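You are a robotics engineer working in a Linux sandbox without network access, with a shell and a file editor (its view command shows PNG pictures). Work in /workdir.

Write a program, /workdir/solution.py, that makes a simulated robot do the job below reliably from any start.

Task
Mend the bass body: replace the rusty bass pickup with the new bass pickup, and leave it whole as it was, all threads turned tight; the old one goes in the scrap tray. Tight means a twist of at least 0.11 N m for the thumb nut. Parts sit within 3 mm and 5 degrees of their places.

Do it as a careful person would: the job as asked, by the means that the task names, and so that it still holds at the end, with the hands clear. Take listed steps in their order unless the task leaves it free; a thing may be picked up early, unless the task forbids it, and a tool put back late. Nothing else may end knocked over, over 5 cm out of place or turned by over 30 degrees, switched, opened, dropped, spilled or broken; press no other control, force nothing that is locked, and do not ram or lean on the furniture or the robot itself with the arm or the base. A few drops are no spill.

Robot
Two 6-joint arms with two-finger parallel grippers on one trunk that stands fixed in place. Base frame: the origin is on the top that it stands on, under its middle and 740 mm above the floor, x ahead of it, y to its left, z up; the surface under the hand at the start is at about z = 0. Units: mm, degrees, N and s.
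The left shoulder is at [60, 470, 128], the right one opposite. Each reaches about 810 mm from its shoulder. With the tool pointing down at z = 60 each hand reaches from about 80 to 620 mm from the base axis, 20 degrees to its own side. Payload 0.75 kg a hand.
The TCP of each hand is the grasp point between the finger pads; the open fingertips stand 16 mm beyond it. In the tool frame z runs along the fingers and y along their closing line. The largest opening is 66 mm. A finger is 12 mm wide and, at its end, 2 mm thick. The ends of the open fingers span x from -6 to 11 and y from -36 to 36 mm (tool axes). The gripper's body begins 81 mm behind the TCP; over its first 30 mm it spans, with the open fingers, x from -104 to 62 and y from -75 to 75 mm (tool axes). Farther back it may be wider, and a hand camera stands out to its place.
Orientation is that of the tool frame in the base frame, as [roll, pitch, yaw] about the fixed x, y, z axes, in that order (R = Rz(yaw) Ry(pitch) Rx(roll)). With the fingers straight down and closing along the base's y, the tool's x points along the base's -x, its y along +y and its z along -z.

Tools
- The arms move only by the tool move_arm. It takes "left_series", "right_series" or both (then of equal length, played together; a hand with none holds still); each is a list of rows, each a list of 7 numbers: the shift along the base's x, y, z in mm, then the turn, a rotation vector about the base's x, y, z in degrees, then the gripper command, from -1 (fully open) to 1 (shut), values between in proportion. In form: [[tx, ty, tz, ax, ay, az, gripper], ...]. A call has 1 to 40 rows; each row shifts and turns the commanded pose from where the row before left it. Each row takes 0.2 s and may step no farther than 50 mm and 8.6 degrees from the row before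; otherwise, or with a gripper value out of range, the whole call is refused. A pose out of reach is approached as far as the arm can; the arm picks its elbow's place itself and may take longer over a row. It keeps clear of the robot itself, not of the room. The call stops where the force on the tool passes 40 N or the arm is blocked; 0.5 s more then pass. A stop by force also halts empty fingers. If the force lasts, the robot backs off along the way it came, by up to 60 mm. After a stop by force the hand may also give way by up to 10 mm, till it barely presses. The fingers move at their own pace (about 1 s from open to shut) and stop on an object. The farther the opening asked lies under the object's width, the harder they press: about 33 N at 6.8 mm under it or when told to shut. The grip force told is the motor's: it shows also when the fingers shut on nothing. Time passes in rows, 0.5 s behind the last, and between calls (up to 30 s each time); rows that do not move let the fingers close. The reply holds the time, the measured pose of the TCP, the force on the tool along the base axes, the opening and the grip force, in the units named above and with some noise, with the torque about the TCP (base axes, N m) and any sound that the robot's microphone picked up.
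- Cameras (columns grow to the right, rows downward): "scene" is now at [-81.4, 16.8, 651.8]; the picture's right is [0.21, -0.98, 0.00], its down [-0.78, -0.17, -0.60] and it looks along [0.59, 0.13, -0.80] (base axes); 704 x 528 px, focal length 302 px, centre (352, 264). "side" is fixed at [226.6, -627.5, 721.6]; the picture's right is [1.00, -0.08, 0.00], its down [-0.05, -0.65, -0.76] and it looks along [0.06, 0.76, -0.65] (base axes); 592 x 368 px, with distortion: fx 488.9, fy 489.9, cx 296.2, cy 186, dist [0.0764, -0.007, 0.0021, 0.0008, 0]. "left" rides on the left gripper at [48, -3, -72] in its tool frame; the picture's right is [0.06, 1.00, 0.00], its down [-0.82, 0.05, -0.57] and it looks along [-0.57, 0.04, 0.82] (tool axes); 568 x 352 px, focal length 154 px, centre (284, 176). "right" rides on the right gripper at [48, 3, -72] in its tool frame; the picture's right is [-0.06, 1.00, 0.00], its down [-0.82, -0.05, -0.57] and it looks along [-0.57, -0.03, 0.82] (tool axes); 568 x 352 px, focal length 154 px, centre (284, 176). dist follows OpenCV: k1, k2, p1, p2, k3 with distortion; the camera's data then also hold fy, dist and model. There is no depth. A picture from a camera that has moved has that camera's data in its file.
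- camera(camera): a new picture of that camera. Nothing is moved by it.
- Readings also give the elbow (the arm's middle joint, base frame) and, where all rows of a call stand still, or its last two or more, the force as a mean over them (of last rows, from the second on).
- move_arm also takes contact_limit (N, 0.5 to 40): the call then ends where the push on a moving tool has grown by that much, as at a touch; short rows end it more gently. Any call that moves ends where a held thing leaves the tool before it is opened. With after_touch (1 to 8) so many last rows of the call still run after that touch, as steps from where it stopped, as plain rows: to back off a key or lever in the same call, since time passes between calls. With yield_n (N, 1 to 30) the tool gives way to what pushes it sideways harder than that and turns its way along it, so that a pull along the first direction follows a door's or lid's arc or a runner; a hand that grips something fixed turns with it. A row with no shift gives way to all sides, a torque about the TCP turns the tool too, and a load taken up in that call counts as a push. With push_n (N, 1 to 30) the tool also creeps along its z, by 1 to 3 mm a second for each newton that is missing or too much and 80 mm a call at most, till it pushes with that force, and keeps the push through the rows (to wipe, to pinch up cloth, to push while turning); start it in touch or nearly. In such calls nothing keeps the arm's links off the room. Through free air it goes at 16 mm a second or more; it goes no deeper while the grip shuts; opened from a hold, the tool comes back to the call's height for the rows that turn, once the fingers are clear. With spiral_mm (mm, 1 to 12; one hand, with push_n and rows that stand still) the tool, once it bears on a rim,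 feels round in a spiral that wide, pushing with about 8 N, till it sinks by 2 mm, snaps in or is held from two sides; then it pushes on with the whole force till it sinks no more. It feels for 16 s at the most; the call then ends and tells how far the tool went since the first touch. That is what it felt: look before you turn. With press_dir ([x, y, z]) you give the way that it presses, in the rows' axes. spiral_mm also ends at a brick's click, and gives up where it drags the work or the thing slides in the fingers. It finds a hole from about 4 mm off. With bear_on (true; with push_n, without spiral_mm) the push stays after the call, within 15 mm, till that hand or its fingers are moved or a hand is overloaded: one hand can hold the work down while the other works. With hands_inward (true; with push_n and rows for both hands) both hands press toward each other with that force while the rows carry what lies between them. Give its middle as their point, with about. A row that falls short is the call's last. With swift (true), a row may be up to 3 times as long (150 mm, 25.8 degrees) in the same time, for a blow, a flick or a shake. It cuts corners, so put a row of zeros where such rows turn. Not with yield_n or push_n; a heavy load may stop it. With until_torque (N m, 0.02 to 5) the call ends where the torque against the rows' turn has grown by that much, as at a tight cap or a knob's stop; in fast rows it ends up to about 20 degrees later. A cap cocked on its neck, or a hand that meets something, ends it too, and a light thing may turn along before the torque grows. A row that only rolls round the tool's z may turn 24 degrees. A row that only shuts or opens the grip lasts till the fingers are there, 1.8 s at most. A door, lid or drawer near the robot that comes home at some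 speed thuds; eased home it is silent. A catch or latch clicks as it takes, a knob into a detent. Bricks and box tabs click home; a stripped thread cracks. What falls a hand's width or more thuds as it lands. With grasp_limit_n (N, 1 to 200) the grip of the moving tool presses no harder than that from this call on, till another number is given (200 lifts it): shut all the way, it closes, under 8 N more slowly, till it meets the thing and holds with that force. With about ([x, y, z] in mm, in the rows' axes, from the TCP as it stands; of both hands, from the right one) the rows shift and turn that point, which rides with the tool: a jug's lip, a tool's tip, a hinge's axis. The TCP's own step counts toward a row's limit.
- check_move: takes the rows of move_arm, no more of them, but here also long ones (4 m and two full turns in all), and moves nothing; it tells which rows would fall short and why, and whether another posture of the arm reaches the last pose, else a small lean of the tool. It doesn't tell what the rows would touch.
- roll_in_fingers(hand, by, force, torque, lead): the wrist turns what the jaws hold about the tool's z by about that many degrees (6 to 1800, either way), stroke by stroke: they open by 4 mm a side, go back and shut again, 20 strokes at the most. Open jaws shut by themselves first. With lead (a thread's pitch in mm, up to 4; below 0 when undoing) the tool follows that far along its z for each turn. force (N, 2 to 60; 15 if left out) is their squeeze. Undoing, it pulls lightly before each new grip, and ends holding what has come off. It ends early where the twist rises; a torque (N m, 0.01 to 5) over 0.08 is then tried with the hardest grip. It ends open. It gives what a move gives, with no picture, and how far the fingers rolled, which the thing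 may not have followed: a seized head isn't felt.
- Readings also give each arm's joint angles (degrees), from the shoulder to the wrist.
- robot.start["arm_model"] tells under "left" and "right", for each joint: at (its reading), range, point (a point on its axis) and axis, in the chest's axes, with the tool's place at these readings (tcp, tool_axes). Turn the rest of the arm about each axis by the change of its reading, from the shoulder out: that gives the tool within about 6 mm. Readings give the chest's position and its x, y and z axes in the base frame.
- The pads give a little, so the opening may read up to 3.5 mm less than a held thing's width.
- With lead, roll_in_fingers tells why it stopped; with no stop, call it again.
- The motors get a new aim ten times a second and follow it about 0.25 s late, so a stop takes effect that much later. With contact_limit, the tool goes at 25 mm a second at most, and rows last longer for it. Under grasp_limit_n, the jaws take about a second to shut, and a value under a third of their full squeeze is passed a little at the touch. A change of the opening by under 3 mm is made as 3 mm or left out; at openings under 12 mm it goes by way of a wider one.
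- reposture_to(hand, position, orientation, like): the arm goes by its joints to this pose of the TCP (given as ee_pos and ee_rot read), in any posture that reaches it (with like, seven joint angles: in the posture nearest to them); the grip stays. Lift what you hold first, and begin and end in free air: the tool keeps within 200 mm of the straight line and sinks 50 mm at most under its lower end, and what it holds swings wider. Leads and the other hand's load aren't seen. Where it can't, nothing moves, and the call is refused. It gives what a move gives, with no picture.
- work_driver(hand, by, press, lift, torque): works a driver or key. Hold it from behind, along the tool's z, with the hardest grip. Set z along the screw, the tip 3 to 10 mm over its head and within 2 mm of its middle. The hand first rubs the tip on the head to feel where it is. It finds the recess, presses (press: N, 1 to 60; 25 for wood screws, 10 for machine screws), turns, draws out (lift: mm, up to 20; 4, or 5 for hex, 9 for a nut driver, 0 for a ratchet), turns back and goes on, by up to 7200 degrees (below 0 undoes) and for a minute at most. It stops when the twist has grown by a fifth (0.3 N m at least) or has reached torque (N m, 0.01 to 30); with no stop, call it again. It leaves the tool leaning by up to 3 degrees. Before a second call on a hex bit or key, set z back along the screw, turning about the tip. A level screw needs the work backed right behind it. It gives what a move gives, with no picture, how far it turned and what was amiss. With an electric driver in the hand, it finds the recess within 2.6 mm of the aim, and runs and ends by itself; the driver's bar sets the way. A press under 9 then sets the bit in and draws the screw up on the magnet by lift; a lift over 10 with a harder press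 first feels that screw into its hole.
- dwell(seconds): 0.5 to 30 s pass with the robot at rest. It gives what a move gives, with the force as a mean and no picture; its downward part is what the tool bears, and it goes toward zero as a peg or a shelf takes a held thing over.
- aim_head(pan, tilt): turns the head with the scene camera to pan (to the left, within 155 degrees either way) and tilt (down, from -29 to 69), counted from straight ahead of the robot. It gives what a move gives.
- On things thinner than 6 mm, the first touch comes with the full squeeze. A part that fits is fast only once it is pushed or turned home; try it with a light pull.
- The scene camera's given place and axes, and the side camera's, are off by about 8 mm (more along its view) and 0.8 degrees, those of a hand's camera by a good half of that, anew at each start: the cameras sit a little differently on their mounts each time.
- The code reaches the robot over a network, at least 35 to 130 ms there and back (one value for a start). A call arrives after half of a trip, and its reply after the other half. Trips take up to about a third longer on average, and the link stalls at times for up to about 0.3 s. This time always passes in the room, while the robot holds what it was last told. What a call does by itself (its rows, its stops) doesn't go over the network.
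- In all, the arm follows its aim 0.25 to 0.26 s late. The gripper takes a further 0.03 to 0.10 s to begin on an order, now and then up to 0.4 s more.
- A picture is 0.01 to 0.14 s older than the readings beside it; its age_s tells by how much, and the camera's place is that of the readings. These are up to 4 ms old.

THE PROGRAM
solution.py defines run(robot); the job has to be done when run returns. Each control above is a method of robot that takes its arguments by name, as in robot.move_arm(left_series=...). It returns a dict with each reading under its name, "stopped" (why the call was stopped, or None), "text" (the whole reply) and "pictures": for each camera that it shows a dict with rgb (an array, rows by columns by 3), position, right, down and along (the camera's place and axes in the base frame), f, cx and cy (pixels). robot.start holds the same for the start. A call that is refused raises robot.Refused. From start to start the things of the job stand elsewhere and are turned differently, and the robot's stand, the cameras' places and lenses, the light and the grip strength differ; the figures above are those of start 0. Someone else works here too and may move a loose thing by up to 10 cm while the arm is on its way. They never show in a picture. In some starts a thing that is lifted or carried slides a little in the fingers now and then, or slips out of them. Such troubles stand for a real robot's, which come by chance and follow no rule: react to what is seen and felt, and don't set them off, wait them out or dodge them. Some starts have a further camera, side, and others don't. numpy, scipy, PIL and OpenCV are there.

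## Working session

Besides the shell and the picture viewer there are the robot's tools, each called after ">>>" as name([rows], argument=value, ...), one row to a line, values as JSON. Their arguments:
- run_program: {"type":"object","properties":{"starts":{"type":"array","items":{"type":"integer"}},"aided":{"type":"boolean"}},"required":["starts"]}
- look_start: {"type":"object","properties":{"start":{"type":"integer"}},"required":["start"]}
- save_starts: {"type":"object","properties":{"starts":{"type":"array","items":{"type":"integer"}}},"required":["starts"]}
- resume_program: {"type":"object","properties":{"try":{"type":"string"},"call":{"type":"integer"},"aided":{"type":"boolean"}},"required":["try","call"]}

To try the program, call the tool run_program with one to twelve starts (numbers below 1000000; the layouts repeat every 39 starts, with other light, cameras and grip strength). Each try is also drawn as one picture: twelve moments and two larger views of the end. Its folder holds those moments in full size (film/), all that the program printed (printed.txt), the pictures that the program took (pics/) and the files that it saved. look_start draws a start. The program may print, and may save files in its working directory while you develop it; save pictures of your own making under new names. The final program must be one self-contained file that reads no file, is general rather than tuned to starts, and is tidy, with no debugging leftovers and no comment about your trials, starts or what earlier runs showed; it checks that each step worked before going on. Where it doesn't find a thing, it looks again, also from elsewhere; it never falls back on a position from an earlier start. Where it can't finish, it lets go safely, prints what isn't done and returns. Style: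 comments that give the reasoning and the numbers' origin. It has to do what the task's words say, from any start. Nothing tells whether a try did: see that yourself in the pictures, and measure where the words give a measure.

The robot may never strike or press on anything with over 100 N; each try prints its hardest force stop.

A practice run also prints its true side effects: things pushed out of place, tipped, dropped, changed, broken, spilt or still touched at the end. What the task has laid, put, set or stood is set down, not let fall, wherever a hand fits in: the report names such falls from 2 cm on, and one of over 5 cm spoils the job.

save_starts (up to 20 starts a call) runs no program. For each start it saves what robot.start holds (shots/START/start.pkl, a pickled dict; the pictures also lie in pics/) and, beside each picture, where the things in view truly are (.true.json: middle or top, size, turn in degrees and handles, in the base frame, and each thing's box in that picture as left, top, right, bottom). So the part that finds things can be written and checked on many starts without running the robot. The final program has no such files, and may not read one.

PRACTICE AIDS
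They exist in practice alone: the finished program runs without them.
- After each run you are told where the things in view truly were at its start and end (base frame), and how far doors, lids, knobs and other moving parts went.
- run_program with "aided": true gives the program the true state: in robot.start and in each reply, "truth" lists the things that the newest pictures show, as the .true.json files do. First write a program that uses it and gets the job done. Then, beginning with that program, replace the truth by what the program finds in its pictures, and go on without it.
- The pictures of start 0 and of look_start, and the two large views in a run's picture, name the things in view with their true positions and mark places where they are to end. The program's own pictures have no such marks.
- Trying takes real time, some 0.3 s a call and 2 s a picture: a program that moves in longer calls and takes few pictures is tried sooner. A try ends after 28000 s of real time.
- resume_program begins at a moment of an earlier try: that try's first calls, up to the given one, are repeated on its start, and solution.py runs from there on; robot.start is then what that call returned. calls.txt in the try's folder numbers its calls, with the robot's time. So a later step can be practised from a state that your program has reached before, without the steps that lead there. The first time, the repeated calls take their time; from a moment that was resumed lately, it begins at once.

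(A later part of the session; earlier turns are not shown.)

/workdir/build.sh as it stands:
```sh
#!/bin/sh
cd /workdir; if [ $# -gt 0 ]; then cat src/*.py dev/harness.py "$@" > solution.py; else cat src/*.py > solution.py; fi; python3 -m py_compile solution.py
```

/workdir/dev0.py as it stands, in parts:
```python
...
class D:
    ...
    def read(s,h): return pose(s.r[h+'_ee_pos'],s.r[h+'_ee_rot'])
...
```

```bash
cd /workdir && cat src/40_arm.py src/50_cell.py
```

```text
# --------------------------------------------------------------------------
# An arm: what it reads, where it truly is, and how to bring it somewhere
# --------------------------------------------------------------------------

JOINTS = [0, 1, 3, 4, 5, 6]     # the third of the seven listed joints doesn't move
# Measured by stepping the arm to and fro, in degrees from shoulder to wrist: how far a
# joint's aim must lead before friction lets it go, and by how much it then scatters.
STICK = np.array([0.18, 0.6, 0.35, 0.15, 0.15, 0.12])
SCATTER = np.array([0.06, 0.2, 0.2, 0.07, 0.08, 0.08])


class Arm:
    def __init__(self, job, name):
        self.job, self.name = job, name
        start = job.robot.start
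        model, chest = start["arm_model"][name], at(*start["chest position"])
        chest[:3, :3] = np.transpose(start["chest axes"])
        self.q0, self.limits = np.array(model["at"])[JOINTS], np.array(model["range"])[JOINTS]
        self.points = carry(chest, np.array(model["point"])[JOINTS])
        self.axes = unit(np.array(model["axis"])[JOINTS] @ chest[:3, :3].T)
        tool = at(*model["tcp"])
        tool[:3, :3] = Rot.from_matrix(np.transpose(model["tool_axes"])).as_matrix()
        self.tool0 = chest @ tool
        self.shoulder = self.points[1]
        self.offsets = np.zeros(6)      # true joint angles minus read ones
        self.rest_error = np.zeros(6)   # what the last picture showed beyond these offsets
        self.lead = np.zeros(6)         # how far each joint's aim is ahead of the joint
        self.opening, self.mount = WIDEST, None
        self.take(start)

    def forward(self, q):
        """The tool's pose at these joint angles, and its change per degree of each joint."""
        T, axes, points = np.eye(4), [], []
        for axis, point, angle in zip(self.axes, self.points, q - self.q0):
            axes.append(T[:3, :3] @ axis)
            points.append(carry(T, point))
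            turn = twist([0, 0, 0, *(axis * angle)])
            turn[:3, 3] = point - turn[:3, :3] @ point
            T = T @ turn
        T = T @ self.tool0
        return T, np.vstack([np.radians(np.cross(axes, T[:3, 3] - points)).T, np.transpose(axes)])

    def inverse(self, pose, q):
        for _ in range(40):
            T, slopes = self.forward(q)
            step = np.linalg.solve(slopes.T @ slopes + 1e-3 * np.eye(6), slopes.T @ apart(pose, T))
            q = q + step / max(1.0, np.abs(step).max() / 15)
            if np.abs(step).max() < 1e-3:
                break
        return q

    def take(self, reply):
        """Take in the readings of a reply."""
        self.read = at(*reply[self.name + "_ee_pos"])
        self.read[:3, :3] = Rot.from_euler("xyz", reply[self.name + "_ee_rot"], degrees=True).as_matrix()
        # The pose is read more finely than the joint angles are.
        self.q = self.inverse(self.read, np.array(reply[self.name + "_joint angles"])[JOINTS])
        self.gap = reply[self.name + "_finger_gap"]
        self.force = np.array(reply.get(self.name + "_mean force", reply[self.name + "_ft_force"]))
        self.reckon()

    def reckon(self):
        self.modelled, self.slopes = self.forward(self.q + self.offsets)
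        self.pose = nudged(self.modelled, self.rest_error)

    def send(self, steps, **options):
        """Play rows of six figures with the present opening; returns why it stopped, if it did."""
        grip = float(np.clip(1 - 2 * self.opening / WIDEST, -1, 1))
        rows = [[*map(float, step), grip] for step in steps]
        before, asked = self.q, np.linalg.lstsq(self.slopes, np.sum(steps, 0), rcond=None)[0]
        reply = self.job.call("move_arm", **{self.name + "_series": rows}, **options)
        went = self.q - before
        self.lead = np.where(np.abs(went) > 1.5 * SCATTER, np.sign(went) * STICK,
                             np.clip(self.lead + asked - went, -STICK, STICK))
        return reply["stopped"]

    def shift(self, way, pace=25.0, wait=2, **options):
        """Shift and turn by `way` along a straight line, `pace` mm a row, then come to rest."""
        way = np.asarray(way, float)
        n = min(int(max(norm(way[:3]) / pace, norm(way[3:]) / min(8.0, pace / 2))) + 1, 40 - wait)
        return self.send([way / n] * n + [np.zeros(6)] * wait, **options)

    def way_to(self, target):
        """The rows' sum that takes the true tool to `target`, with the joints' friction allowed for."""
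        q = self.inverse(nudged(target, -self.rest_error), self.q + self.offsets) - self.offsets
        lead = np.where(np.abs(q - self.q) > SCATTER, np.sign(q - self.q) * STICK, self.lead)
        return apart(self.forward(q + lead - self.lead)[0], self.read)

    def go(self, target, pace=25.0, **options):
        return self.shift(self.way_to(target), pace, **options)

    def settle(self, target, sideways=0.5, upward=2.0, lean=1.5, turn=1.0, about=TIP):
        """Edge the tool to within these bounds of `target`, taken at `about` mm along the fingers.

        A joint that is asked for a small step sticks, and then jumps by half a degree. One that
        is backed off and brought in again, always from the same side, lands within 0.1 degrees.
        The wrist does that here; it swings the fingertips by some 5 mm, so they need that room.
        """
        swung = np.zeros(6, bool)
        for _ in range(14):
            error = apart(target @ at(z=about), self.pose @ at(z=about))
            if abs(error[2]) > upward or norm(error[3:5]) > lean or norm(error[:2]) > 5:
                swung[:] = False
                if self.go(target, pace=4):
                    break
                continue
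            if norm(error[:2]) < sideways and abs(error[5]) < turn:
                return True
            slopes = self.slopes[:, 3:].copy()
            slopes[:3] += np.radians(np.cross(slopes[3:].T, self.pose[:3, 2] * about)).T
            step = np.r_[0, 0, 0, np.linalg.solve(slopes[[0, 1, 5]], error[[0, 1, 5]])]
            used = np.abs(step) * [0, 0, 0, 3.5, 3.5, 1] > 0.6 * np.array([sideways] * 5 + [turn])
            used[5] |= abs(error[5]) > turn
            step = used * np.where(swung, 0.7 * step, step - STICK - self.lead)
            swung |= used
            back = 1.1 * used
            path = [back + np.maximum(step, 0), 0 * step] + [(np.minimum(step, 0) - back) / 3] * 3 + [0 * step]
            if self.send(path @ self.forward(self.q)[1].T):
                break
        return False

    def jaws(self, opening, **options):
        rows = 3 + int(abs(self.gap - opening) / 12)    # 66 mm take a second, and start late
        self.opening = opening
        self.send([np.zeros(6)] * rows, **options)

    def picture(self):
        picture = self.job.picture(self.name)
        picture.pose = self.pose @ self.mount
        for side in (1, -1):
            shade = (np.array(FINGER_SHADE) + [0, self.gap / 2, 0]) * [1, side, 1]
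            cv2.fillPoly(picture.masked, [picture.project(carry(self.pose, shade)).round().astype(np.int32)], 1)
        picture.masked = cv2.dilate(picture.masked, np.ones((5, 5), np.uint8))
        return picture


class Cell:
    def __init__(self, robot):
        self.robot = robot
        self.arms = [Arm(self, "left"), Arm(self, "right")]
        self.body = Thing("bass body", BODY)
        self.things = [self.body]
        self.doubt = np.diag(np.r_[[1.2, 1, 1.5, 3, 2, 4] * 2, 10, 10, 1] ** 2.0)

    def call(self, control, **arguments):
        self.reply = getattr(self.robot, control)(**arguments)
        for arm in self.arms:
            arm.take(self.reply)
        return self.reply

    def picture(self, camera):
        return Picture(self.robot.camera(camera=camera)["pictures"][camera])

    def bass(self):
        return [t for t in self.things if self.body in (t, t.on)]

    def look(self, arm, rough=False):
        picture = arm.picture()
        tries = [([3, 3, 3, 1, 1, 1], (6, 4, 2, 2)), ([8, 8, 8, 4, 4, 4], (20, 14, 9, 6, 4, 2, 2))]
        for sigma, reaches in tries[rough:]:
            motion, hits = picture.fit_things(self.bass(), self.things, arm.pose, sigma, reaches)
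            self.hits = hits
            if share(hits) > 0.6 and hits.sum() > 60:
                self.learn(arm, inv(motion) @ arm.pose)
                break
        picture.pose = arm.pose @ arm.mount
        return picture

    def learn(self, arm, seen):
        on_body, first = inv(self.body.pose) @ seen, 6 * self.arms.index(arm)
        x, y = seen[:2, 3] - self.body.pose[:2, 3]
        H = np.zeros((6, 15))
        H[:, first:first + 6] = arm.slopes
        H[[0, 1, 0, 1, 5], [12, 13, 14, 14, 14]] = -1, -1, y, -x, -1
        self.doubt += np.diag(np.r_[[0.02] * 12, 0.3, 0.3, 0.1] ** 2)
        gain = self.doubt @ H.T @ inv(H @ self.doubt @ H.T + np.diag([1.5, 1.5, 2, 0.5, 0.5, 0.3]) ** 2)
        change = gain @ apart(seen, arm.modelled)
        self.doubt -= gain @ H @ self.doubt
        self.body.local = nudged(self.body.pose, [*change[12:14], 0, 0, 0, change[14]])
        for each, part in zip(self.arms, (change[:6], change[6:12])):
            each.offsets += part
            each.reckon()
        arm.rest_error = apart(self.body.pose @ on_body, arm.modelled)
        arm.reckon()
```

```bash
cd /workdir && cat dev/harness.py dev/setup0.py dev/e4.py; cat m.py vis0.py
```

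```text
# ---- DEV HARNESS ----
import pickle, os, sys, glob
np.set_printoptions(precision=1, suppress=True, linewidth=200)
class Dev:
    n = 0; log = []; states = {}; truth = None
def tw(T): return np.r_[T[:3, 3], Rot.from_matrix(T[:3, :3]).as_rotvec(degrees=True)]
def tipstr(job, arm):
    T = inv(job.body.pose) @ arm.pose @ at(z=TIP) @ DOWN
    return f"{T[:3, 3]} lean{np.degrees(T[:2, 2])} yaw {yaw_of(T):.1f}"
SKIP = ('left_', 'right_', 'chest', 'head pan', 't:', 'left joints', 'right joints')
_call, _picture, _look = Cell.call, Cell.picture, Cell.look
def snapshot(job):
    ref = lambda o: None if o is None else o.name
    return dict(arms=[{k: v for k, v in vars(a).items() if k != 'job'} for a in job.arms], doubt=job.doubt,
                things=[(t.name, ref(t.on), t.local, t.pose, {k: v for k, v in vars(t).items() if k not in ('prisms', 'on', 'seated')}) for t in job.things])
def dcall(self, control, **a):
    Dev.states[Dev.n] = pickle.dumps(snapshot(self))
    r = _call(self, control, **a); Dev.n += 1
    h = a.get('hand') or ('left' if 'left_series' in a else 'right'); arm = self.arms[h == 'right']
    rows = a.get(h + '_series'); o = {k: (np.round(v, 2).tolist() if not isinstance(v, str) else v) for k, v in a.items() if 'series' not in k and k != 'hand'}
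    extra = ' | '.join(l for l in r['text'].split('\n') if not l.startswith(SKIP))
    print(f"{Dev.n} t{r['t']:.0f} {h[0].upper()} {control if rows is None else np.sum(rows, 0)[:6]} {o or ''} -> {tipstr(self, arm)} F{arm.force} gap {arm.gap} {extra}")
    Dev.log.append(dict(n=Dev.n, control=control, a=a, r={k: v for k, v in r.items() if k != 'pictures'}))
    return r
def dpicture(self, camera):
    Dev.states[Dev.n] = pickle.dumps(snapshot(self))
    r = self.robot.camera(camera=camera); Dev.n += 1; Dev.truth = r.get('truth')
    Dev.log.append(dict(n=Dev.n, control='camera', camera=camera, pic=r['pictures'][camera], truth=Dev.truth))
    return Picture(r['pictures'][camera])
def dlook(self, arm, *a, **k):
    before = inv(self.body.pose) @ arm.pose @ at(z=TIP); p = _look(self, arm, *a, **k)
    print(f"{Dev.n}   look {arm.name[0].upper()} {tipstr(self, arm)} moved{apart(inv(self.body.pose) @ arm.pose @ at(z=TIP), before)} hits {Dev.hits}")
    return p
_ft = Picture.fit_things
def dft(self, things, *a, **k):
    m, h = _ft(self, things, *a, **k)
    if things[0].name == 'bass body': Dev.hits = f'{h.sum()}/{len(h)}'
    return m, h
Picture.fit_things = dft; Dev.hits = ''
Cell.call, Cell.picture, Cell.look = dcall, dpicture, dlook
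def truth(*names):
    for t in Dev.truth or []:
        if any(n in t['name'] for n in names) and 'centre' in t: print('     TRUE', t['name'], t['centre'], 'yaw', t['yaw'], 'tilt', t['tilt'], t['foot_top_z'])
def restore(job, run, n):
    s = pickle.loads(pickle.load(open(f'/workdir/runs/{run}/log.pkl', 'rb'))['states'][n]); Dev.n = n
    for a, d in zip(job.arms, s['arms']): vars(a).update(d); a.take(job.robot.start)
    by = {o.name: o for o in job.arms + job.things}; by[None] = None; job.doubt = s['doubt']
    for name, on, local, _, rest in s['things']: vars(by[name]).update(rest); by[name].on = by[on]
def finish(job):
    Dev.states[Dev.n] = pickle.dumps(snapshot(job))
    pickle.dump(dict(log=Dev.log, states=Dev.states, start=job.robot.start), open('log.pkl', 'wb'))
def setup(robot):
    j = Cell(robot); b = j.body; b.local = at(335, -30)
    def mk(n, p, T):
        t = Thing(n, p); t.on = b; t.local = T; j.things.append(t); return t
    j.guard = mk('guard', GUARD, at(z=40)); j.old = mk('old', [COVER], at(0, 40, 28)); j.good = mk('good', [COVER] + POLES, at(0, -40, 28))
    j.nuts = [mk(f'nut{i}', NUT, at(*s, 42.5)) for i, s in enumerate(STUDS)]; j.knob = mk('knob', KNOB, at(*SHAFT, 42.5))
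    return j
def hand(j, xy, ztip, yaw): return j.body.pose @ at(*xy, ztip + TIP, yaw) @ DOWN
def run(robot):
    j = setup(robot)
    try: exp(j, *j.arms)
    finally: finish(j)
def grab(j, A, xy, top, low, yaw):
    A.go(hand(j, xy, top + 12, yaw), 12); j.look(A); A.settle(hand(j, xy, top + 8, yaw), 0.8)
    A.go(hand(j, xy, low, yaw), 4); j.look(A); A.settle(hand(j, xy, low, yaw), 1.0, 1.5)
def park(j, A, t, xy, yaw):
    A.shift([0, 0, 30, 0, 0, 0], 6); j.look(A); truth('nut', 'knob')
    A.go(hand(j, xy, 80, yaw)); A.go(hand(j, xy, 14, yaw), 8); j.look(A)
    A.send([np.zeros(6)] * 8, push_n=3); j.look(A); t.put(t.pose, None); A.jaws(36); j.look(A); truth('thumb', 'knob'); A.shift([0, 0, 90, 0, 0, 0], 10)
def exp(j, L, R):
    for a in j.arms: a.mount = find_mount(Picture(j.robot.start['pictures'][a.name]), a.read, a.gap)
    R.go(at(250, -280, 220, 0) @ DOWN)
    L.opening = 38; R.opening = 0
    L.go(hand(j, SHAFT, 120, 0)); j.look(L, True)
    hold = lambda z: j.body.pose @ at(-62, -35, z) @ twist([0, 0, 0, 30, 0, 0]) @ DOWN @ at(z=-TIP)
    R.go(hold(110)); j.look(R, True); R.go(hold(60), 10); j.look(R); R.settle(hold(52), 2, 3, 3, 3)
    R.send([np.zeros(6)] * 12, push_n=25, press_dir=[0, 0, -1], bear_on=True); j.look(R)
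    grab(j, L, SHAFT, 63, 48, 0); j.picture('scene')
    L.jaws(0); j.look(L); j.knob.put(j.knob.pose, L)
    for i in range(8):
        L.shift([0, 0, 8, 0, 0, 0], 2); j.look(L); truth('body', 'knob')
        if 'pop' in str(Dev.log[-2]['r']['text']): break
    R.shift([0, 0, 60, 0, 0, 0], 10); R.go(at(250, -280, 220, 0) @ DOWN)
    park(j, L, j.knob, (-170, 60), 0)
    for A, i, yaw, xy in ((L, 0, -90, (-170, 120)), (R, 1, 60, (-170, -120))):
        A.opening = 36
        A.go(hand(j, STUDS[i], 110, yaw)); j.look(A); grab(j, A, STUDS[i], 54, 45, yaw)
        for k in range(3):
            r = j.call('roll_in_fingers', hand=A.name, by=-720, lead=-1.0); j.look(A); truth('thumb', 'body')
            if A.gap < 20: break
        A.opening = 0; j.nuts[i].put(j.nuts[i].pose, A)
        park(j, A, j.nuts[i], xy, yaw)
        A.go(at(250, A.shoulder[1] * .6, 220, 0) @ DOWN)
from PIL import Image
import sys
def mont(files,out,cols,scale=1,crop=None):
    ims=[Image.open(f).convert('RGB') for f in files]
    if crop: ims=[i.crop(crop) for i in ims]
    ims=[i.resize((int(i.width*scale),int(i.height*scale)),Image.LANCZOS) for i in ims]
    w=max(i.width for i in ims);h=max(i.height for i in ims)
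    M=Image.new('RGB',(w*cols,h*((len(ims)+cols-1)//cols)))
    for k,i in enumerate(ims): M.paste(i,(k%cols*w,k//cols*h))
    M.save(out)
if __name__=='__main__':
    mont([f'shots/{s}/pics/000_scene.png' for s in (1,7,10,17,20,21,25,33,38)],'v/a.png',3,0.9)
    mont([f'shots/0/pics/000_side.png'],'v/b.png',1,4,(240,70,592,368))
import numpy as np, cv2
from scipy.spatial.transform import Rotation as Rot
from kin import pose
def twist(x):
    T=np.eye(4);T[:3,:3]=cv2.Rodrigues(np.radians(np.asarray(x[3:6],float)))[0];T[:3,3]=x[:3];return T
def untwist(T): return np.r_[T[:3,3],Rot.from_matrix(T[:3,:3]).as_rotvec(degrees=True)]
inv=np.linalg.inv
def app(T,P): return np.asarray(P)@T[:3,:3].T+T[:3,3]
def camT(p):
    T=np.eye(4);T[:3,:3]=Rot.from_matrix(np.array([p['right'],p['down'],p['along']]).T).as_matrix();T[:3,3]=p['position'];return T
def proj(p,Pc): return Pc[...,:2]/np.maximum(Pc[...,2:],1e-3)*p['f']+[p['cx']-.5,p['cy']-.5]
def ray(p,uv):
    uv=np.asarray(uv,float);return np.concatenate([(uv-[p['cx']-.5,p['cy']-.5])/p['f'],np.ones(uv.shape[:-1]+(1,))],-1)
def search(img,uv,n,w,R):
    s=np.arange(-R-1.5,R+1.51,.5);t=n[:,::-1]*[1,-1]
    prof=0
    for k in(-1,0,1):
        g=(uv[:,None]+k*t[:,None]+s[None,:,None]*n[:,None]).astype(np.float32)
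        prof=prof+cv2.remap(img,g[...,0],g[...,1],cv2.INTER_CUBIC,borderMode=cv2.BORDER_REPLICATE)/3
    d=(prof[:,4:]+prof[:,3:-1]-prof[:,1:-3]-prof[:,:-4])/2;s=s[2:-2]
    G=np.where((np.abs(w).sum(1)>0)[:,None],np.einsum('nsc,nc->ns',d,w),np.sqrt((d**2).mean(2)))
    pk=(G[:,1:-1]>=G[:,:-2])&(G[:,1:-1]>G[:,2:])
    S=np.where(pk,np.sqrt(np.maximum(G[:,1:-1],0)),0)*np.exp(-.5*(s[1:-1]/R)**2)
    i=S.argmax(1);r=np.arange(len(uv));a,b,c=G[r,i],G[r,i+1],G[r,i+2]
    ok=S[r,i]>0
    off=s[i+1]+np.where(ok,.25*(a-c)/np.minimum(a-2*b+c,-1e-6),0)
    return off,np.where(ok,b,0)
def draw(rgb,pts,sc=3,cols=None):
    im=cv2.resize(rgb,None,fx=sc,fy=sc,interpolation=cv2.INTER_CUBIC)
    cols=cols or [(255,0,0),(0,255,0),(0,0,255),(255,0,255),(255,255,0)]
    for P,c in zip(pts,cols):
        for u in P:
            if np.abs(u).max()<2000: cv2.circle(im,tuple(np.round(((u+.5)*sc-.5)*16).astype(int)),16,c,-1,cv2.LINE_AA,4)
    return im
def tile(ims,cols,out):
    h=max(i.shape[0] for i in ims);w=max(i.shape[1] for i in ims);M=np.zeros((h*((len(ims)+cols-1)//cols),w*cols,3),np.uint8)
    for k,i in enumerate(ims): M[k//cols*h:k//cols*h+i.shape[0],k%cols*w:k%cols*w+i.shape[1]]=i
    cv2.imwrite(out,M[...,::-1])
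```

```bash
cd /workdir && python3 - <<'E'
s=open('dev/harness.py').read()
s=s.replace("if not isinstance(v, str) else v","if not isinstance(v, (str, bool)) else v")
open('dev/harness.py','w').write(s)
E
./build.sh dev/setup0.py dev/e4.py
```

```text
(no output)
```

>>> run_program(starts=[0], aided=true)

```text
start 0: the program ran to its end; ended at 228 s after 102 calls; force stops 0; side effects: bass body was pushed out of place; picture: runs/009_start0/film.png
truly, at the start (base frame, mm): bass pickguard middle [326.0, -40.0, 49.0], turned -90.0 degrees; bass pickup middle [335.0, -70.0, 42.0], turned -90.0 degrees; bass pickup middle [438.0, 366.0, 14.0], turned -31.0 degrees; thumb nut middle [403.0, 51.0, 48.0], turned -90.0 degrees; thumb nut middle [263.0, -107.0, 48.0], turned -90.0 degrees; volume knob middle [253.0, 43.0, 53.0], turned -90.0 degrees; rusty bass pickup middle [335.0, 10.0, 42.0], turned -90.0 degrees; scrap tray top [145.0, 277.0, 4.0], turned 159.0 degrees; bass body middle [336.0, -22.0, 27.0], turned -90.0 degrees; scrap tray middle [145.0, 277.0, 12.0], turned 159.0 degrees; bushing nut middle [275.0, -275.0, 20.0], turned -90.0 degrees; bushing nut middle [225.0, -275.0, 20.0], turned -90.0 degrees; string retainer middle [321.0, -275.0, 14.0], turned -180.0 degrees; parts board middle [295.0, -305.0, 10.0], turned -90.0 degrees; string nut middle [365.0, -305.0, 18.0], turned 0.0 degrees; bushing nut middle [275.0, -330.0, 20.0], turned -90.0 degrees
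truly, at the end (base frame, mm): bass pickguard middle [222.0, -3.0, 49.0], turned -47.0 degrees; bass pickup middle [250.0, -19.0, 42.0], turned -47.0 degrees; bass pickup middle [438.0, 366.0, 14.0], turned -31.0 degrees; thumb nut middle [218.0, 117.0, 48.0], turned 72.0 degrees; thumb nut middle [223.0, -95.0, 48.0], turned -47.0 degrees; volume knob middle [56.0, -23.0, 10.0], turned -76.0 degrees; rusty bass pickup middle [196.0, 40.0, 42.0], turned -47.0 degrees; scrap tray top [145.0, 277.0, 4.0], turned 159.0 degrees; bushing nut middle [275.0, -275.0, 20.0], turned -90.0 degrees; bushing nut middle [225.0, -275.0, 20.0], turned -90.0 degrees; bushing nut middle [275.0, -330.0, 20.0], turned -90.0 degrees; bushing nut middle [225.0, -330.0, 20.0], turned -90.0 degrees; string retainer middle [321.0, -275.0, 14.0], turned -180.0 degrees; truss rod cover middle [321.0, -328.0, 17.0], turned -90.0 degrees; parts board middle [295.0, -305.0, 10.0], turned -90.0 degrees; string nut middle [365.0, -305.0, 18.0], turned 0.0 degrees
s so far: 1 | fingers rolled: 0.0 | strokes: 0 | stopped: the jaws are shut, and hold nothing
91   look R [-73.3 -77.9  43.2] lean[-0.1  0.3] yaw 60.3 moved[0. 0. 0. 0. 0. 0.] hits 18/118
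     TRUE thumb nut [218.0, 117.0, 48.0] yaw 72.0 tilt 0 [43.0, 54.0]
     TRUE thumb nut [223.0, -95.0, 48.0] yaw -47.0 tilt 0 [43.0, 54.0]
     TRUE bass body [218.0, 17.0, 27.0] yaw -47.0 tilt 0 [0.0, 55.0]
92 t213 R [ 0.  0. 30.  0.  0.  0.]  -> [-75.4 -82.3  61.8] lean[0.7 1.8] yaw 60.3 F[ 0.3  0.3 -2.4] gap 0.7 stops so far: 1
93   look R [-75.4 -82.3  61.8] lean[0.7 1.8] yaw 60.3 moved[0. 0. 0. 0. 0. 0.] hits 22/198
     TRUE thumb nut [218.0, 117.0, 48.0] yaw 72.0 tilt 0 [43.0, 54.0]
     TRUE thumb nut [223.0, -95.0, 48.0] yaw -47.0 tilt 0 [43.0, 54.0]
     TRUE volume knob [56.0, -23.0, 10.0] yaw -76.0 tilt 0 [0.0, 20.0]
     TRUE bushing nut [275.0, -275.0, 20.0] yaw -90.0 tilt 0 [12.0, 28.0]
     TRUE bushing nut [225.0, -275.0, 20.0] yaw -90.0 tilt 0 [12.0, 28.0]
     TRUE bushing nut [275.0, -330.0, 20.0] yaw -90.0 tilt 0 [12.0, 28.0]
     TRUE bushing nut [225.0, -330.0, 20.0] yaw -90.0 tilt 0 [12.0, 28.0]
     TRUE string nut [365.0, -305.0, 18.0] yaw 0.0 tilt 0 [12.0, 23.0]
94 t215 R [-97.  -39.9  14.8   1.7  -0.1  -0.6]  -> [-169.5 -116.8   84.8] lean[-0.4 -0.3] yaw 59.8 F[ 0.9  3.8 -0.1] gap 0.7 stops so far: 1
95 t218 R [  0.6  -5.8 -77.8  -1.5   0.8   0.3]  -> [-169.2 -122.2   14.7] lean[0.2 0.2] yaw 59.6 F[0.2 0.7 1.7] gap 0.7 stops so far: 1
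96   look R [-169.2 -122.2   14.7] lean[0.2 0.2] yaw 59.6 moved[0. 0. 0. 0. 0. 0.] hits 21/89
97 t220 R [0. 0. 0. 0. 0. 0.] {'push_n': 3} -> [-169.3 -122.6    4.5] lean[0.3 0.3] yaw 59.6 F[0.  0.7 1.5] gap 0.7 stops so far: 1
98   look R [-169.3 -122.6    4.5] lean[0.3 0.3] yaw 59.6 moved[0. 0. 0. 0. 0. 0.] hits 31/76
99 t222 R [0. 0. 0. 0. 0. 0.]  -> [-168.5 -122.2    3.8] lean[0.  0.1] yaw 59.7 F[0.1 1.  1. ] gap 35.8 stops so far: 1
100   look R [-168.5 -122.2    3.8] lean[0.  0.1] yaw 59.7 moved[0. 0. 0. 0. 0. 0.] hits 42/252
     TRUE thumb nut [218.0, 117.0, 48.0] yaw 72.0 tilt 0 [43.0, 54.0]
     TRUE thumb nut [223.0, -95.0, 48.0] yaw -47.0 tilt 0 [43.0, 54.0]
     TRUE volume knob [56.0, -23.0, 10.0] yaw -76.0 tilt 0 [0.0, 20.0]
101 t225 R [ 0.  0. 90.  0.  0.  0.]  -> [-170.  -126.5   84.1] lean[0.5 1.6] yaw 59.7 F[ 0.2  0.1 -2.4] gap 35.8 stops so far: 1
102 t228 R [  91.2 -131.4  119.5    2.    -0.9  -59.6]  -> [ -79.3 -253.2  204.7] lean[-0.4  0.6] yaw 1.1 F[ 0.   0.3 -2. ] gap 35.8 stops so far: 1
```

```bash
cd /workdir && grep -v 'bushing\|string' runs/009_start0/printed.txt | cut -c1-420 | head -110
```

```text
1 t3 R [ -31.8 -217.4  -47.5    1.1   -0.7   -0.3]  -> [ -84.6 -251.1  209.4] lean[-0.1 -0.5] yaw -0.1 F[1.8 2.  1.1] gap 66.0 
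2 t6 L [ -42.4 -154.1 -129.7   -0.5   -0.6    0.1]  -> [-84.8  74.8 115.2] lean[ 0.2 -0.6] yaw 0.0 F[-1.9  3.9 -0.7] gap 37.9 
3   look L [-79.5  73.4 114.6] lean[-3.7 -2.7] yaw -4.4 moved[ 5.3 -1.4 -0.6  2.2 -3.8 -4.3] hits 414/467
4 t9 R [  21.9  213.4 -106.3   29.1    0.4    0.3]  -> [-66.4 -37.8 100.6] lean[  0.2 -28. ] yaw -0.2 F[-1.5 -2.6 -0.3] gap 0.0 
5   look R [-65.4 -40.  100.9] lean[  1.5 -27.6] yaw -0.7 moved[ 1.  -2.2  0.3 -0.4  1.8 -0.5] hits 347/381
6 t11 R [  2.9   4.4 -41.    1.1  -2.1   0.8]  -> [-58.7 -31.9  66.9] lean[ -0.2 -29.3] yaw 0.2 F[0.6 0.4 1.5] gap 0.0 
7   look R [-58.5 -32.2  66.6] lean[ -0.3 -29.4] yaw 0.0 moved[ 0.1 -0.3 -0.3  0.1  0.1 -0.2] hits 316/371
8 t13 R [ -3.4  -2.6 -14.5  -0.9   0.3  -0. ]  -> [-62.6 -34.3  51.1] lean[ -0.2 -28.7] yaw -0.1 F[0.7 0.9 1.8] gap 0.0 
9 t16 R [0. 0. 0. 0. 0. 0.] {'push_n': 25, 'press_dir': [0, 0, -1], 'bear_on': True} -> [-60.5 -30.1  43. ] lean[ -0.8 -30.4] yaw -0.3 F[ -4.7 -11.6  21.1] gap 0.0 
10   look R [-60.4 -30.1  43. ] lean[ -0.9 -30.4] yaw -0.3 moved[ 0.1 -0.   0.  -0.  -0.1  0. ] hits 277/338
11 t18 L [ -2.9   3.  -42.3  -1.9   4.2   5.2]  -> [-80.9  74.8  76.3] lean[-0.2  0.1] yaw 0.4 F[ 0.  -0.2  1.6] gap 37.9 
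12   look L [-83.   73.2  76. ] lean[-0.2  0.1] yaw 0.3 moved[-2.1 -1.6 -0.3  0.   0.1 -0.1] hits 358/434
13 t19 L [ 1.  -0.2 -5.   0.   0.1 -0.5]  -> [-82.1  74.5  70.8] lean[-0.  -0.2] yaw -0.4 F[-0.2 -0.2  1.6] gap 37.9 
14 t21 L [ 0.9 -0.9 -0.  -0.3 -0.3 -0. ]  -> [-82.3  74.6  68.1] lean[ 0.3 -0. ] yaw -0.0 F[-0.1 -0.3  1.3] gap 37.9 
15 t22 L [-0.7 -4.5  6.3 -0.3 -0.7 -0.5]  -> [-81.5  71.8  73.2] lean[-0.3 -0.1] yaw -0.4 F[-1.8  3.8 -0.5] gap 37.9 
16 t24 L [ 0.3  4.2 -5.5  0.2  0.8  0.9]  -> [-82.3  73.   68.4] lean[-0.2 -0. ] yaw -0.0 F[ 0.5 -0.8  0.6] gap 37.9 
17 t25 L [ 1.3 -2.2  6.1 -0.4  0.1 -0.3]  -> [-81.2  73.5  71.1] lean[ 0.1 -0.2] yaw -0.1 F[-1.3  2.2 -0.5] gap 37.9 
18 t27 L [ 0.  0. -0.  0. -0. -0.]  -> [-82.9  72.6  71.5] lean[0.7 0.1] yaw 0.1 F[-1.4  2.  -0.3] gap 37.9 
19 t29 L [ 0.5  0.3 -0.   0.1 -0.1 -0.1]  -> [-82.3  72.2  72.7] lean[0.5 0.1] yaw -0.1 F[-1.2  2.4  0.4] gap 37.9 
20 t30 L [ 0.5 -0.2 -0.  -0.1 -0.1 -0. ]  -> [-81.6  72.8  73.1] lean[ 0.4 -0.1] yaw 0.1 F[-1.   0.9  0.6] gap 37.9 
21 t32 L [-2.9 -0.7 -3.3 -0.2 -0.4 -0.4]  -> [-80.8  69.4  71.7] lean[-0.5  0.5] yaw -0.3 F[ 1.  -1.6  0.9] gap 37.9 
22 t34 L [-1.6  3.1 -0.1  0.9  0.5 -0.1]  -> [-83.3  74.8  69.5] lean[ 0.1 -0.6] yaw -0.2 F[ 0.2 -0.8  0. ] gap 37.9 
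23 t35 L [ 0.6 -1.2 -0.  -0.4 -0.2  0. ]  -> [-83.5  75.1  67.9] lean[ 0.  -0.7] yaw -0.5 F[ 0.4  0.3 -0.3] gap 37.9 
24 t37 L [ 4.7 -4.4  6.8 -1.3 -0.1  1.1]  -> [-79.9  70.   73. ] lean[-0.1  0.7] yaw 0.4 F[-0.9  2.4 -1. ] gap 37.9 
25 t38 L [-6.   6.3 -5.6  1.7  0.3 -1.2]  -> [-83.   75.   68.7] lean[ 0.  -0.6] yaw -0.1 F[ 1.  -2.1 -0.1] gap 37.9 
26 t40 L [ 4.8 -5.2  6.1 -1.7 -0.2  0.6]  -> [-80.4  71.9  72.1] lean[-0.   0.1] yaw 0.1 F[-0.7  1.9 -1. ] gap 37.9 
27 t43 L [ -6.3   4.6 -36.5   1.8   0.8  -0.2]  -> [-83.9  74.5  44.4] lean[0.1 0.1] yaw -0.2 F[ 0.2 -0.3  1.4] gap 37.9 
28   look L [-83.8  74.1  44.6] lean[0.1 0.1] yaw -0.1 moved[ 0.1 -0.4  0.2  0.1 -0.   0.1] hits 335/383
29 t44 L [ 5.7 -2.2  6.9 -0.3 -0.3  0.4]  -> [-81.9  73.2  48.6] lean[ 0.3 -0.5] yaw -0.0 F[-2.2  3.6  0.1] gap 37.9 
31 t47 L [0. 0. 0. 0. 0. 0.]  -> [-81.9  72.8  48.6] lean[ 0.3 -0.3] yaw 0.2 F[-2.1  3.2  0.3] gap 19.9 
32   look L [-82.1  72.9  48.5] lean[ 0.3 -0.2] yaw 0.1 moved[-0.2  0.1 -0.1 -0.1 -0.  -0.1] hits 271/316
33 t49 L [0. 0. 8. 0. 0. 0.]  -> [-81.8  73.8  48.7] lean[ 0.5 -0.6] yaw 0.2 F[ -0.1  -1.  -11.1] gap 19.9 
34   look L [-82.1  72.9  48.6] lean[ 0.5 -0.6] yaw 0.3 moved[-0.3 -0.9 -0.2  0.  -0.   0.1] hits 258/300
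     TRUE volume knob [253.0, 44.0, 53.0] yaw -90.0 tilt 0 [43.0, 63.0]
     TRUE bass body [336.0, -22.0, 27.0] yaw -90.0 tilt 0 [0.0, 55.0]
35 t51 L [0. 0. 8. 0. 0. 0.]  -> [-82.   74.3  53. ] lean[ 0.7 -1.2] yaw 0.3 F[-0.2 -0.  -2. ] gap 19.9 heard: pop
36   look L [-82.3  73.3  53.3] lean[ 0.7 -1.3] yaw 0.4 moved[-0.2 -1.1  0.3  0.  -0.1  0.2] hits 264/306
     TRUE volume knob [254.0, 46.0, 58.0] yaw -90.0 tilt 0 [48.0, 68.0]
     TRUE bass body [336.0, -21.0, 27.0] yaw -90.0 tilt 0 [0.0, 55.0]
37 t53 R [ 0.  0. 60.  0.  0.  0.]  -> [-67.1 -37.   67.2] lean[  0.9 -27.2] yaw 0.6 F[-0.3  0.2 -2.7] gap 0.0 
38 t56 R [ -14.3 -204.4  138.1  -28.4   -0.8   -0.2]  -> [ -77.3 -243.6  211.7] lean[ 0.1 -1. ] yaw 1.3 F[-0.3 -0.  -2.1] gap 0.0 
39 t58 L [ 0.  0. 30.  0.  0.  0.]  -> [-81.6  72.5  81.1] lean[ 0.7 -1.6] yaw 0.8 F[ 0.4 -1.1 -2.5] gap 19.9 
40   look L [-81.6  72.4  80.9] lean[ 0.8 -1.6] yaw 0.7 moved[-0.  -0.1 -0.2 -0.   0.1 -0.1] hits 312/346
     TRUE thumb nut [404.0, 52.0, 48.0] yaw -90.0 tilt 0 [42.0, 54.0]
     TRUE thumb nut [263.0, -105.0, 48.0] yaw -90.0 tilt 0 [43.0, 54.0]
     TRUE volume knob [254.0, 45.0, 86.0] yaw -90.0 tilt 1 [75.0, 96.0]
41 t60 L [-92.7  -7.   -4.4  -0.5  -0.4  -0.7]  -> [-171.4   60.4   82.7] lean[-0.2 -0.1] yaw -0.1 F[ 1.3 -5.4 -0.7] gap 19.9 
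42 t63 L [  4.    2.  -78.    1.1   0.4   1.2]  -> [-168.8   61.2   16.3] lean[-0.4  0.4] yaw 0.1 F[ 0.1 -0.3  0.8] gap 19.9 
43   look L [-168.8   63.    16.6] lean[-0.4  0.5] yaw 0.2 moved[ 0.   1.8  0.3 -0.1  0.   0.2] hits 135/162
44 t66 L [0. 0. 0. 0. 0. 0.] {'push_n': 3} -> [-168.5   62.3    5.7] lean[-0.4  0.5] yaw 0.3 F[ 0.3 -0.1  3. ] gap 19.9 
45   look L [-168.4   62.4    5.4] lean[-0.4  0.6] yaw 0.2 moved[ 0.   0.  -0.3 -0.1  0.  -0.1] hits 132/159
46 t67 L [0. 0. 0. 0. 0. 0.]  -> [-169.7   62.4    3. ] lean[0.1 0.7] yaw 0.0 F[ 0.  -0.5  2.4] gap 36.0 
47   look L [-170.    62.5    3. ] lean[0.1 0.7] yaw 0.0 moved[-0.2  0.1  0.   0.1  0.   0. ] hits 206/240
     TRUE thumb nut [404.0, 52.0, 48.0] yaw -90.0 tilt 0 [42.0, 54.0]
     TRUE thumb nut [263.0, -105.0, 48.0] yaw -90.0 tilt 0 [43.0, 54.0]
     TRUE volume knob [167.0, 35.0, 10.0] yaw -90.0 tilt 0 [0.0, 20.0]
48 t70 L [ 0.  0. 90.  0.  0.  0.]  -> [-170.1   66.3   77.3] lean[ 0.4 -1.3] yaw 0.9 F[-0.1 -0.7 -2.3] gap 36.0 
49 t74 L [241.   11.9  21.8  -8.2  -2.2 -92.2]  -> [ 68.9  80.2 109.2] lean[ 3.6 -0.8] yaw -89.2 F[-4.5  5.3 -1.5] gap 36.0 
50   look L [ 69.   77.8 109.4] lean[ 3.4 -0.7] yaw -89.2 moved[ 0.1 -2.3  0.2 -0.1 -0.3 -0. ] hits 454/494
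51 t76 L [ -4.3   2.5 -36.4  -1.1  -4.1  -0.1]  -> [66.1 80.3 59.2] lean[ 0.3 -0.8] yaw -90.6 F[ 5.1 -5.9 -0.3] gap 36.0 
52   look L [66.1 80.3 59.1] lean[ 0.4 -0.8] yaw -90.6 moved[ 0.   0.  -0.1  0.1  0.1  0. ] hits 383/425
53 t77 L [ 3.8  2.5  3.  -1.  -0.1  1.3]  -> [68.4 81.  62.7] lean[ 0.2 -0. ] yaw -89.9 F[ 4.8 -5.7 -0.1] gap 36.0 
54 t80 L [ -3.1  -0.2 -29.1   1.1   0.3  -0.2]  -> [67.1 82.6 43.6] lean[-0.2 -0.1] yaw -89.9 F[ 1.  -1.   0.3] gap 36.0 
55   look L [67.1 82.7 43.7] lean[-0.1 -0.1] yaw -90.0 moved[ 0.   0.1  0.1 -0.   0.  -0.1] hits 342/389
56 t81 L [ 1.1 -1.3  0.  -0.4 -0.3  0. ]  -> [66.7 82.6 42.8] lean[-0.2 -0. ] yaw -89.9 F[-0.9  0.   0.4] gap 36.0 
57 t83 L [ 4.2 -1.9  5.9 -0.6  0.1 -0.1]  -> [69.1 80.  49.7] lean[-0.4  0.7] yaw -90.0 F[-3.2  3.2 -0.9] gap 36.0 
58 t84 L [-2.7 -0.6 -4.8  0.9  0.2 -0.2]  -> [69.4 79.7 49.2] lean[-0.4  0.5] yaw -90.0 F[-3.1  3.   0.2] gap 36.0 
59 t86 L [-3.2  3.5 -7.9  1.   0.8  0. ]  -> [66.9 81.2 43.8] lean[-0.  -0.4] yaw -90.3 F[-0.  -0.1  1. ] gap 36.0 
60 t87 L [ 1.8 -0.8 -0.1 -0.2 -0.5 -0. ]  -> [65.5 81.8 42.7] lean[ 0.2 -0.6] yaw -90.0 F[-1.7  1.5  4.8] gap 35.5 
61 t89 L [ 6.  -2.   5.1 -1.5 -0.5  0.1]  -> [71.  80.8 44.3] lean[-0.2  0.4] yaw -90.3 F[-3.6  4.  -0.3] gap 36.0 
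62 t91 L [-1.9  0.9  0.   0.3  0.6 -0. ]  -> [69.5 80.3 45.1] lean[0.2 0.4] yaw -90.2 F[-2.5  3.5  0.4] gap 36.0 
63 t92 L [-0.7  0.7 -0.   0.2  0.2 -0. ]  -> [68.3 82.2 45.1] lean[ 0.5 -0.1] yaw -90.2 F[-4.1  4.3  0.8] gap 36.0 
64 t94 L [-0.1 -0.7  0.  -0.2  0.   0. ]  -> [68.2 80.1 45.3] lean[0.6 0.5] yaw -90.3 F[-1.5  1.4  0.7] gap 36.0 
65 t96 L [-0.4  0.4 -0.   0.1  0.1 -0. ]  -> [67.9 81.2 45.2] lean[0.7 0.2] yaw -90.1 F[-3.1  2.6  0.9] gap 36.0 
66 t166 L roll_in_fingers {'by': -720, 'lead': -1.0} -> [67.1 80.3 42.1] lean[1.1 0.3] yaw 74.2 F[-0.2  0.1  0.4] gap 66.0 stopped: the force on the tool changed by as much as was asked; the commanded pose is now the measured one | fingers rolled: -370.0 | strokes: 4
67   look L [69.  78.5 41.7] lean[ 1.3 -0.1] yaw 73.8 moved[ 2.  -1.8 -0.4  0.3  0.1 -0.4] hits 242/257
     TRUE thumb nut [402.0, 54.0, 49.0] yaw -102.0 tilt 0 [43.0, 54.0]
     TRUE thumb nut [263.0, -104.0, 48.0] yaw -90.0 tilt 0 [43.0, 54.0]
     TRUE bass body [335.0, -19.0, 27.0] yaw -90.0 tilt 0 [0.0, 55.0]
     TRUE bass body leaflet [617.0, -46.0, 139.0] yaw -85.0 tilt 0 [0.0, 277.0]
68 t175 L roll_in_fingers {'by': -720, 'lead': -1.0} -> [75.5 87.  42.1] lean[ 1.4 -0.7] yaw 75.6 F[2.5 0.7 1.4] gap 29.8 fingers rolled: 0.0 | strokes: 0 | stopped: the jaws are shut, and hold nothing
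69   look L [75.8 87.4 42. ] lean[ 1.5 -0.7] yaw 75.8 moved[ 0.3  0.3 -0.1 -0.   0.1  0.1] hits 174/219
     TRUE thumb nut [402.0, 54.0, 49.0] yaw -102.0 tilt 0 [43.0, 54.0]
     TRUE thumb nut [263.0, -104.0, 48.0] yaw -89.0 tilt 0 [43.0, 54.0]
     TRUE bass body [335.0, -20.0, 27.0] yaw -90.0 tilt 0 [0.0, 55.0]
     TRUE bass body leaflet [617.0, -46.0, 139.0] yaw -85.0 tilt 0 [0.0, 277.0]
70 t177 L roll_in_fingers {'by': -720, 'lead': -1.0} -> [75.8 87.8 42.1] lean[ 1.4 -0.8] yaw 76.0 F[2.1 1.  1.9] gap 29.5 fingers rolled: 0.0 | strokes: 0 | stopped: the jaws are shut, and hold nothing
71   look L [75.8 87.7 42.1] lean[ 1.4 -0.8] yaw 75.9 moved[ 0.  -0.1  0.  -0.   0.  -0. ] hits 174/219
     TRUE thumb nut [402.0, 54.0, 49.0] yaw -104.0 tilt 0 [43.0, 54.0]
     TRUE thumb nut [263.0, -104.0, 48.0] yaw -89.0 tilt 0 [43.0, 54.0]
     TRUE bass body [335.0, -20.0, 27.0] yaw -90.0 tilt 0 [0.0, 55.0]
     TRUE bass body leaflet [617.0, -46.0, 139.0] yaw -85.0 tilt 0 [0.0, 277.0]
72 t179 L [ 0.  0. 30.  0.  0.  0.]  -> [66.5 84.8 56.2] lean[ 2.8 -2.2] yaw 74.9 F[ -4.8   5.9 -16. ] gap 17.8 
73   look L [69.5 85.4 43.2] lean[4.5 0. ] yaw 74.6 moved[  3.    0.6 -13.   -2.2   1.7  -0.3] hits 171/200
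     TRUE thumb nut [399.0, 54.0, 61.0] yaw -119.0 tilt 3 [55.0, 67.0]
     TRUE thumb nut [261.0, -106.0, 51.0] yaw -89.0 tilt 3 [44.0, 57.0]
     TRUE volume knob [167.0, 35.0, 10.0] yaw -90.0 tilt 0 [0.0, 20.0]
74 t183 L [-243.5   40.1   39.6  -10.3   -2.8 -163.6]  -> [-43.2 114.1  31.4] lean[ 8.5 -6.2] yaw -8.7 F[-7.5  8.2 -1.6] gap 17.5 stops so far: 1 | stopped in row 13 (left hand): the arm was blocked (hand on something outside); the commanded pose is now the measured one
75 t188 L [-128.7   10.9  -18.4  -12.2   -3.1  -79.7]  -> [-104.6  123.6   30.5] lean[-1.6  2.8] yaw -83.1 F[23.8 -6.7 12.5] gap 17.0 stops so far: 1
76   look L [-104.6  123.6   30.5] lean[-1.6  2.8] yaw -83.1 moved[0. 0. 0. 0. 0. 0.] hits 43/219
77 t190 L [0. 0. 0. 0. 0. 0.] {'push_n': 3} -> [-112.6  138.3   30.4] lean[-0.1 -1.2] yaw -83.4 F[19.5  1.5 -5.5] gap 16.8 stops so far: 1
78   look L [-112.6  138.3   30.4] lean[-0.1 -1.2] yaw -83.4 moved[0. 0. 0. 0. 0. 0.] hits 42/197
79 t192 L [0. 0. 0. 0. 0. 0.]  -> [-122.8  135.5   30.8] lean[ 0.2 -1.5] yaw -84.7 F[14.   4.3 -6.3] gap 37.9 stops so far: 1
80   look L [-122.8  135.5   30.8] lean[ 0.2 -1.5] yaw -84.7 moved[0. 0. 0. 0. 0. 0.] hits 49/233
     TRUE thumb nut [218.0, 115.0, 48.0] yaw 72.0 tilt 0 [43.0, 54.0]
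     TRUE thumb nut [222.0, -96.0, 48.0] yaw -47.0 tilt 0 [43.0, 54.0]
     TRUE volume knob [56.0, -23.0, 10.0] yaw -76.0 tilt 0 [0.0, 20.0]
81 t195 L [ 0.  0. 90.  0.  0.  0.]  -> [-158.   119.1  119.7] lean[ 1.4 -1.1] yaw -87.8 F[ 0.3 -0.8 -2. ] gap 36.0 stops so far: 1
82 t198 L [ 71.3 188.8  79.2   2.4  -2.4  88. ]  -> [-83.7 306.6 210.3] lean[-1.5 -1.8] yaw 1.0 F[ 2.  -2.   1.1] gap 36.0 stops so far: 1
83 t201 R [   1.2  175.3 -116.    -3.2   -0.1   59.5]  -> [-75.6 -80.5  97.7] lean[1.2 1.2] yaw 60.3 F[-1.5 -2.9 -0.5] gap 36.0 stops so far: 1
```

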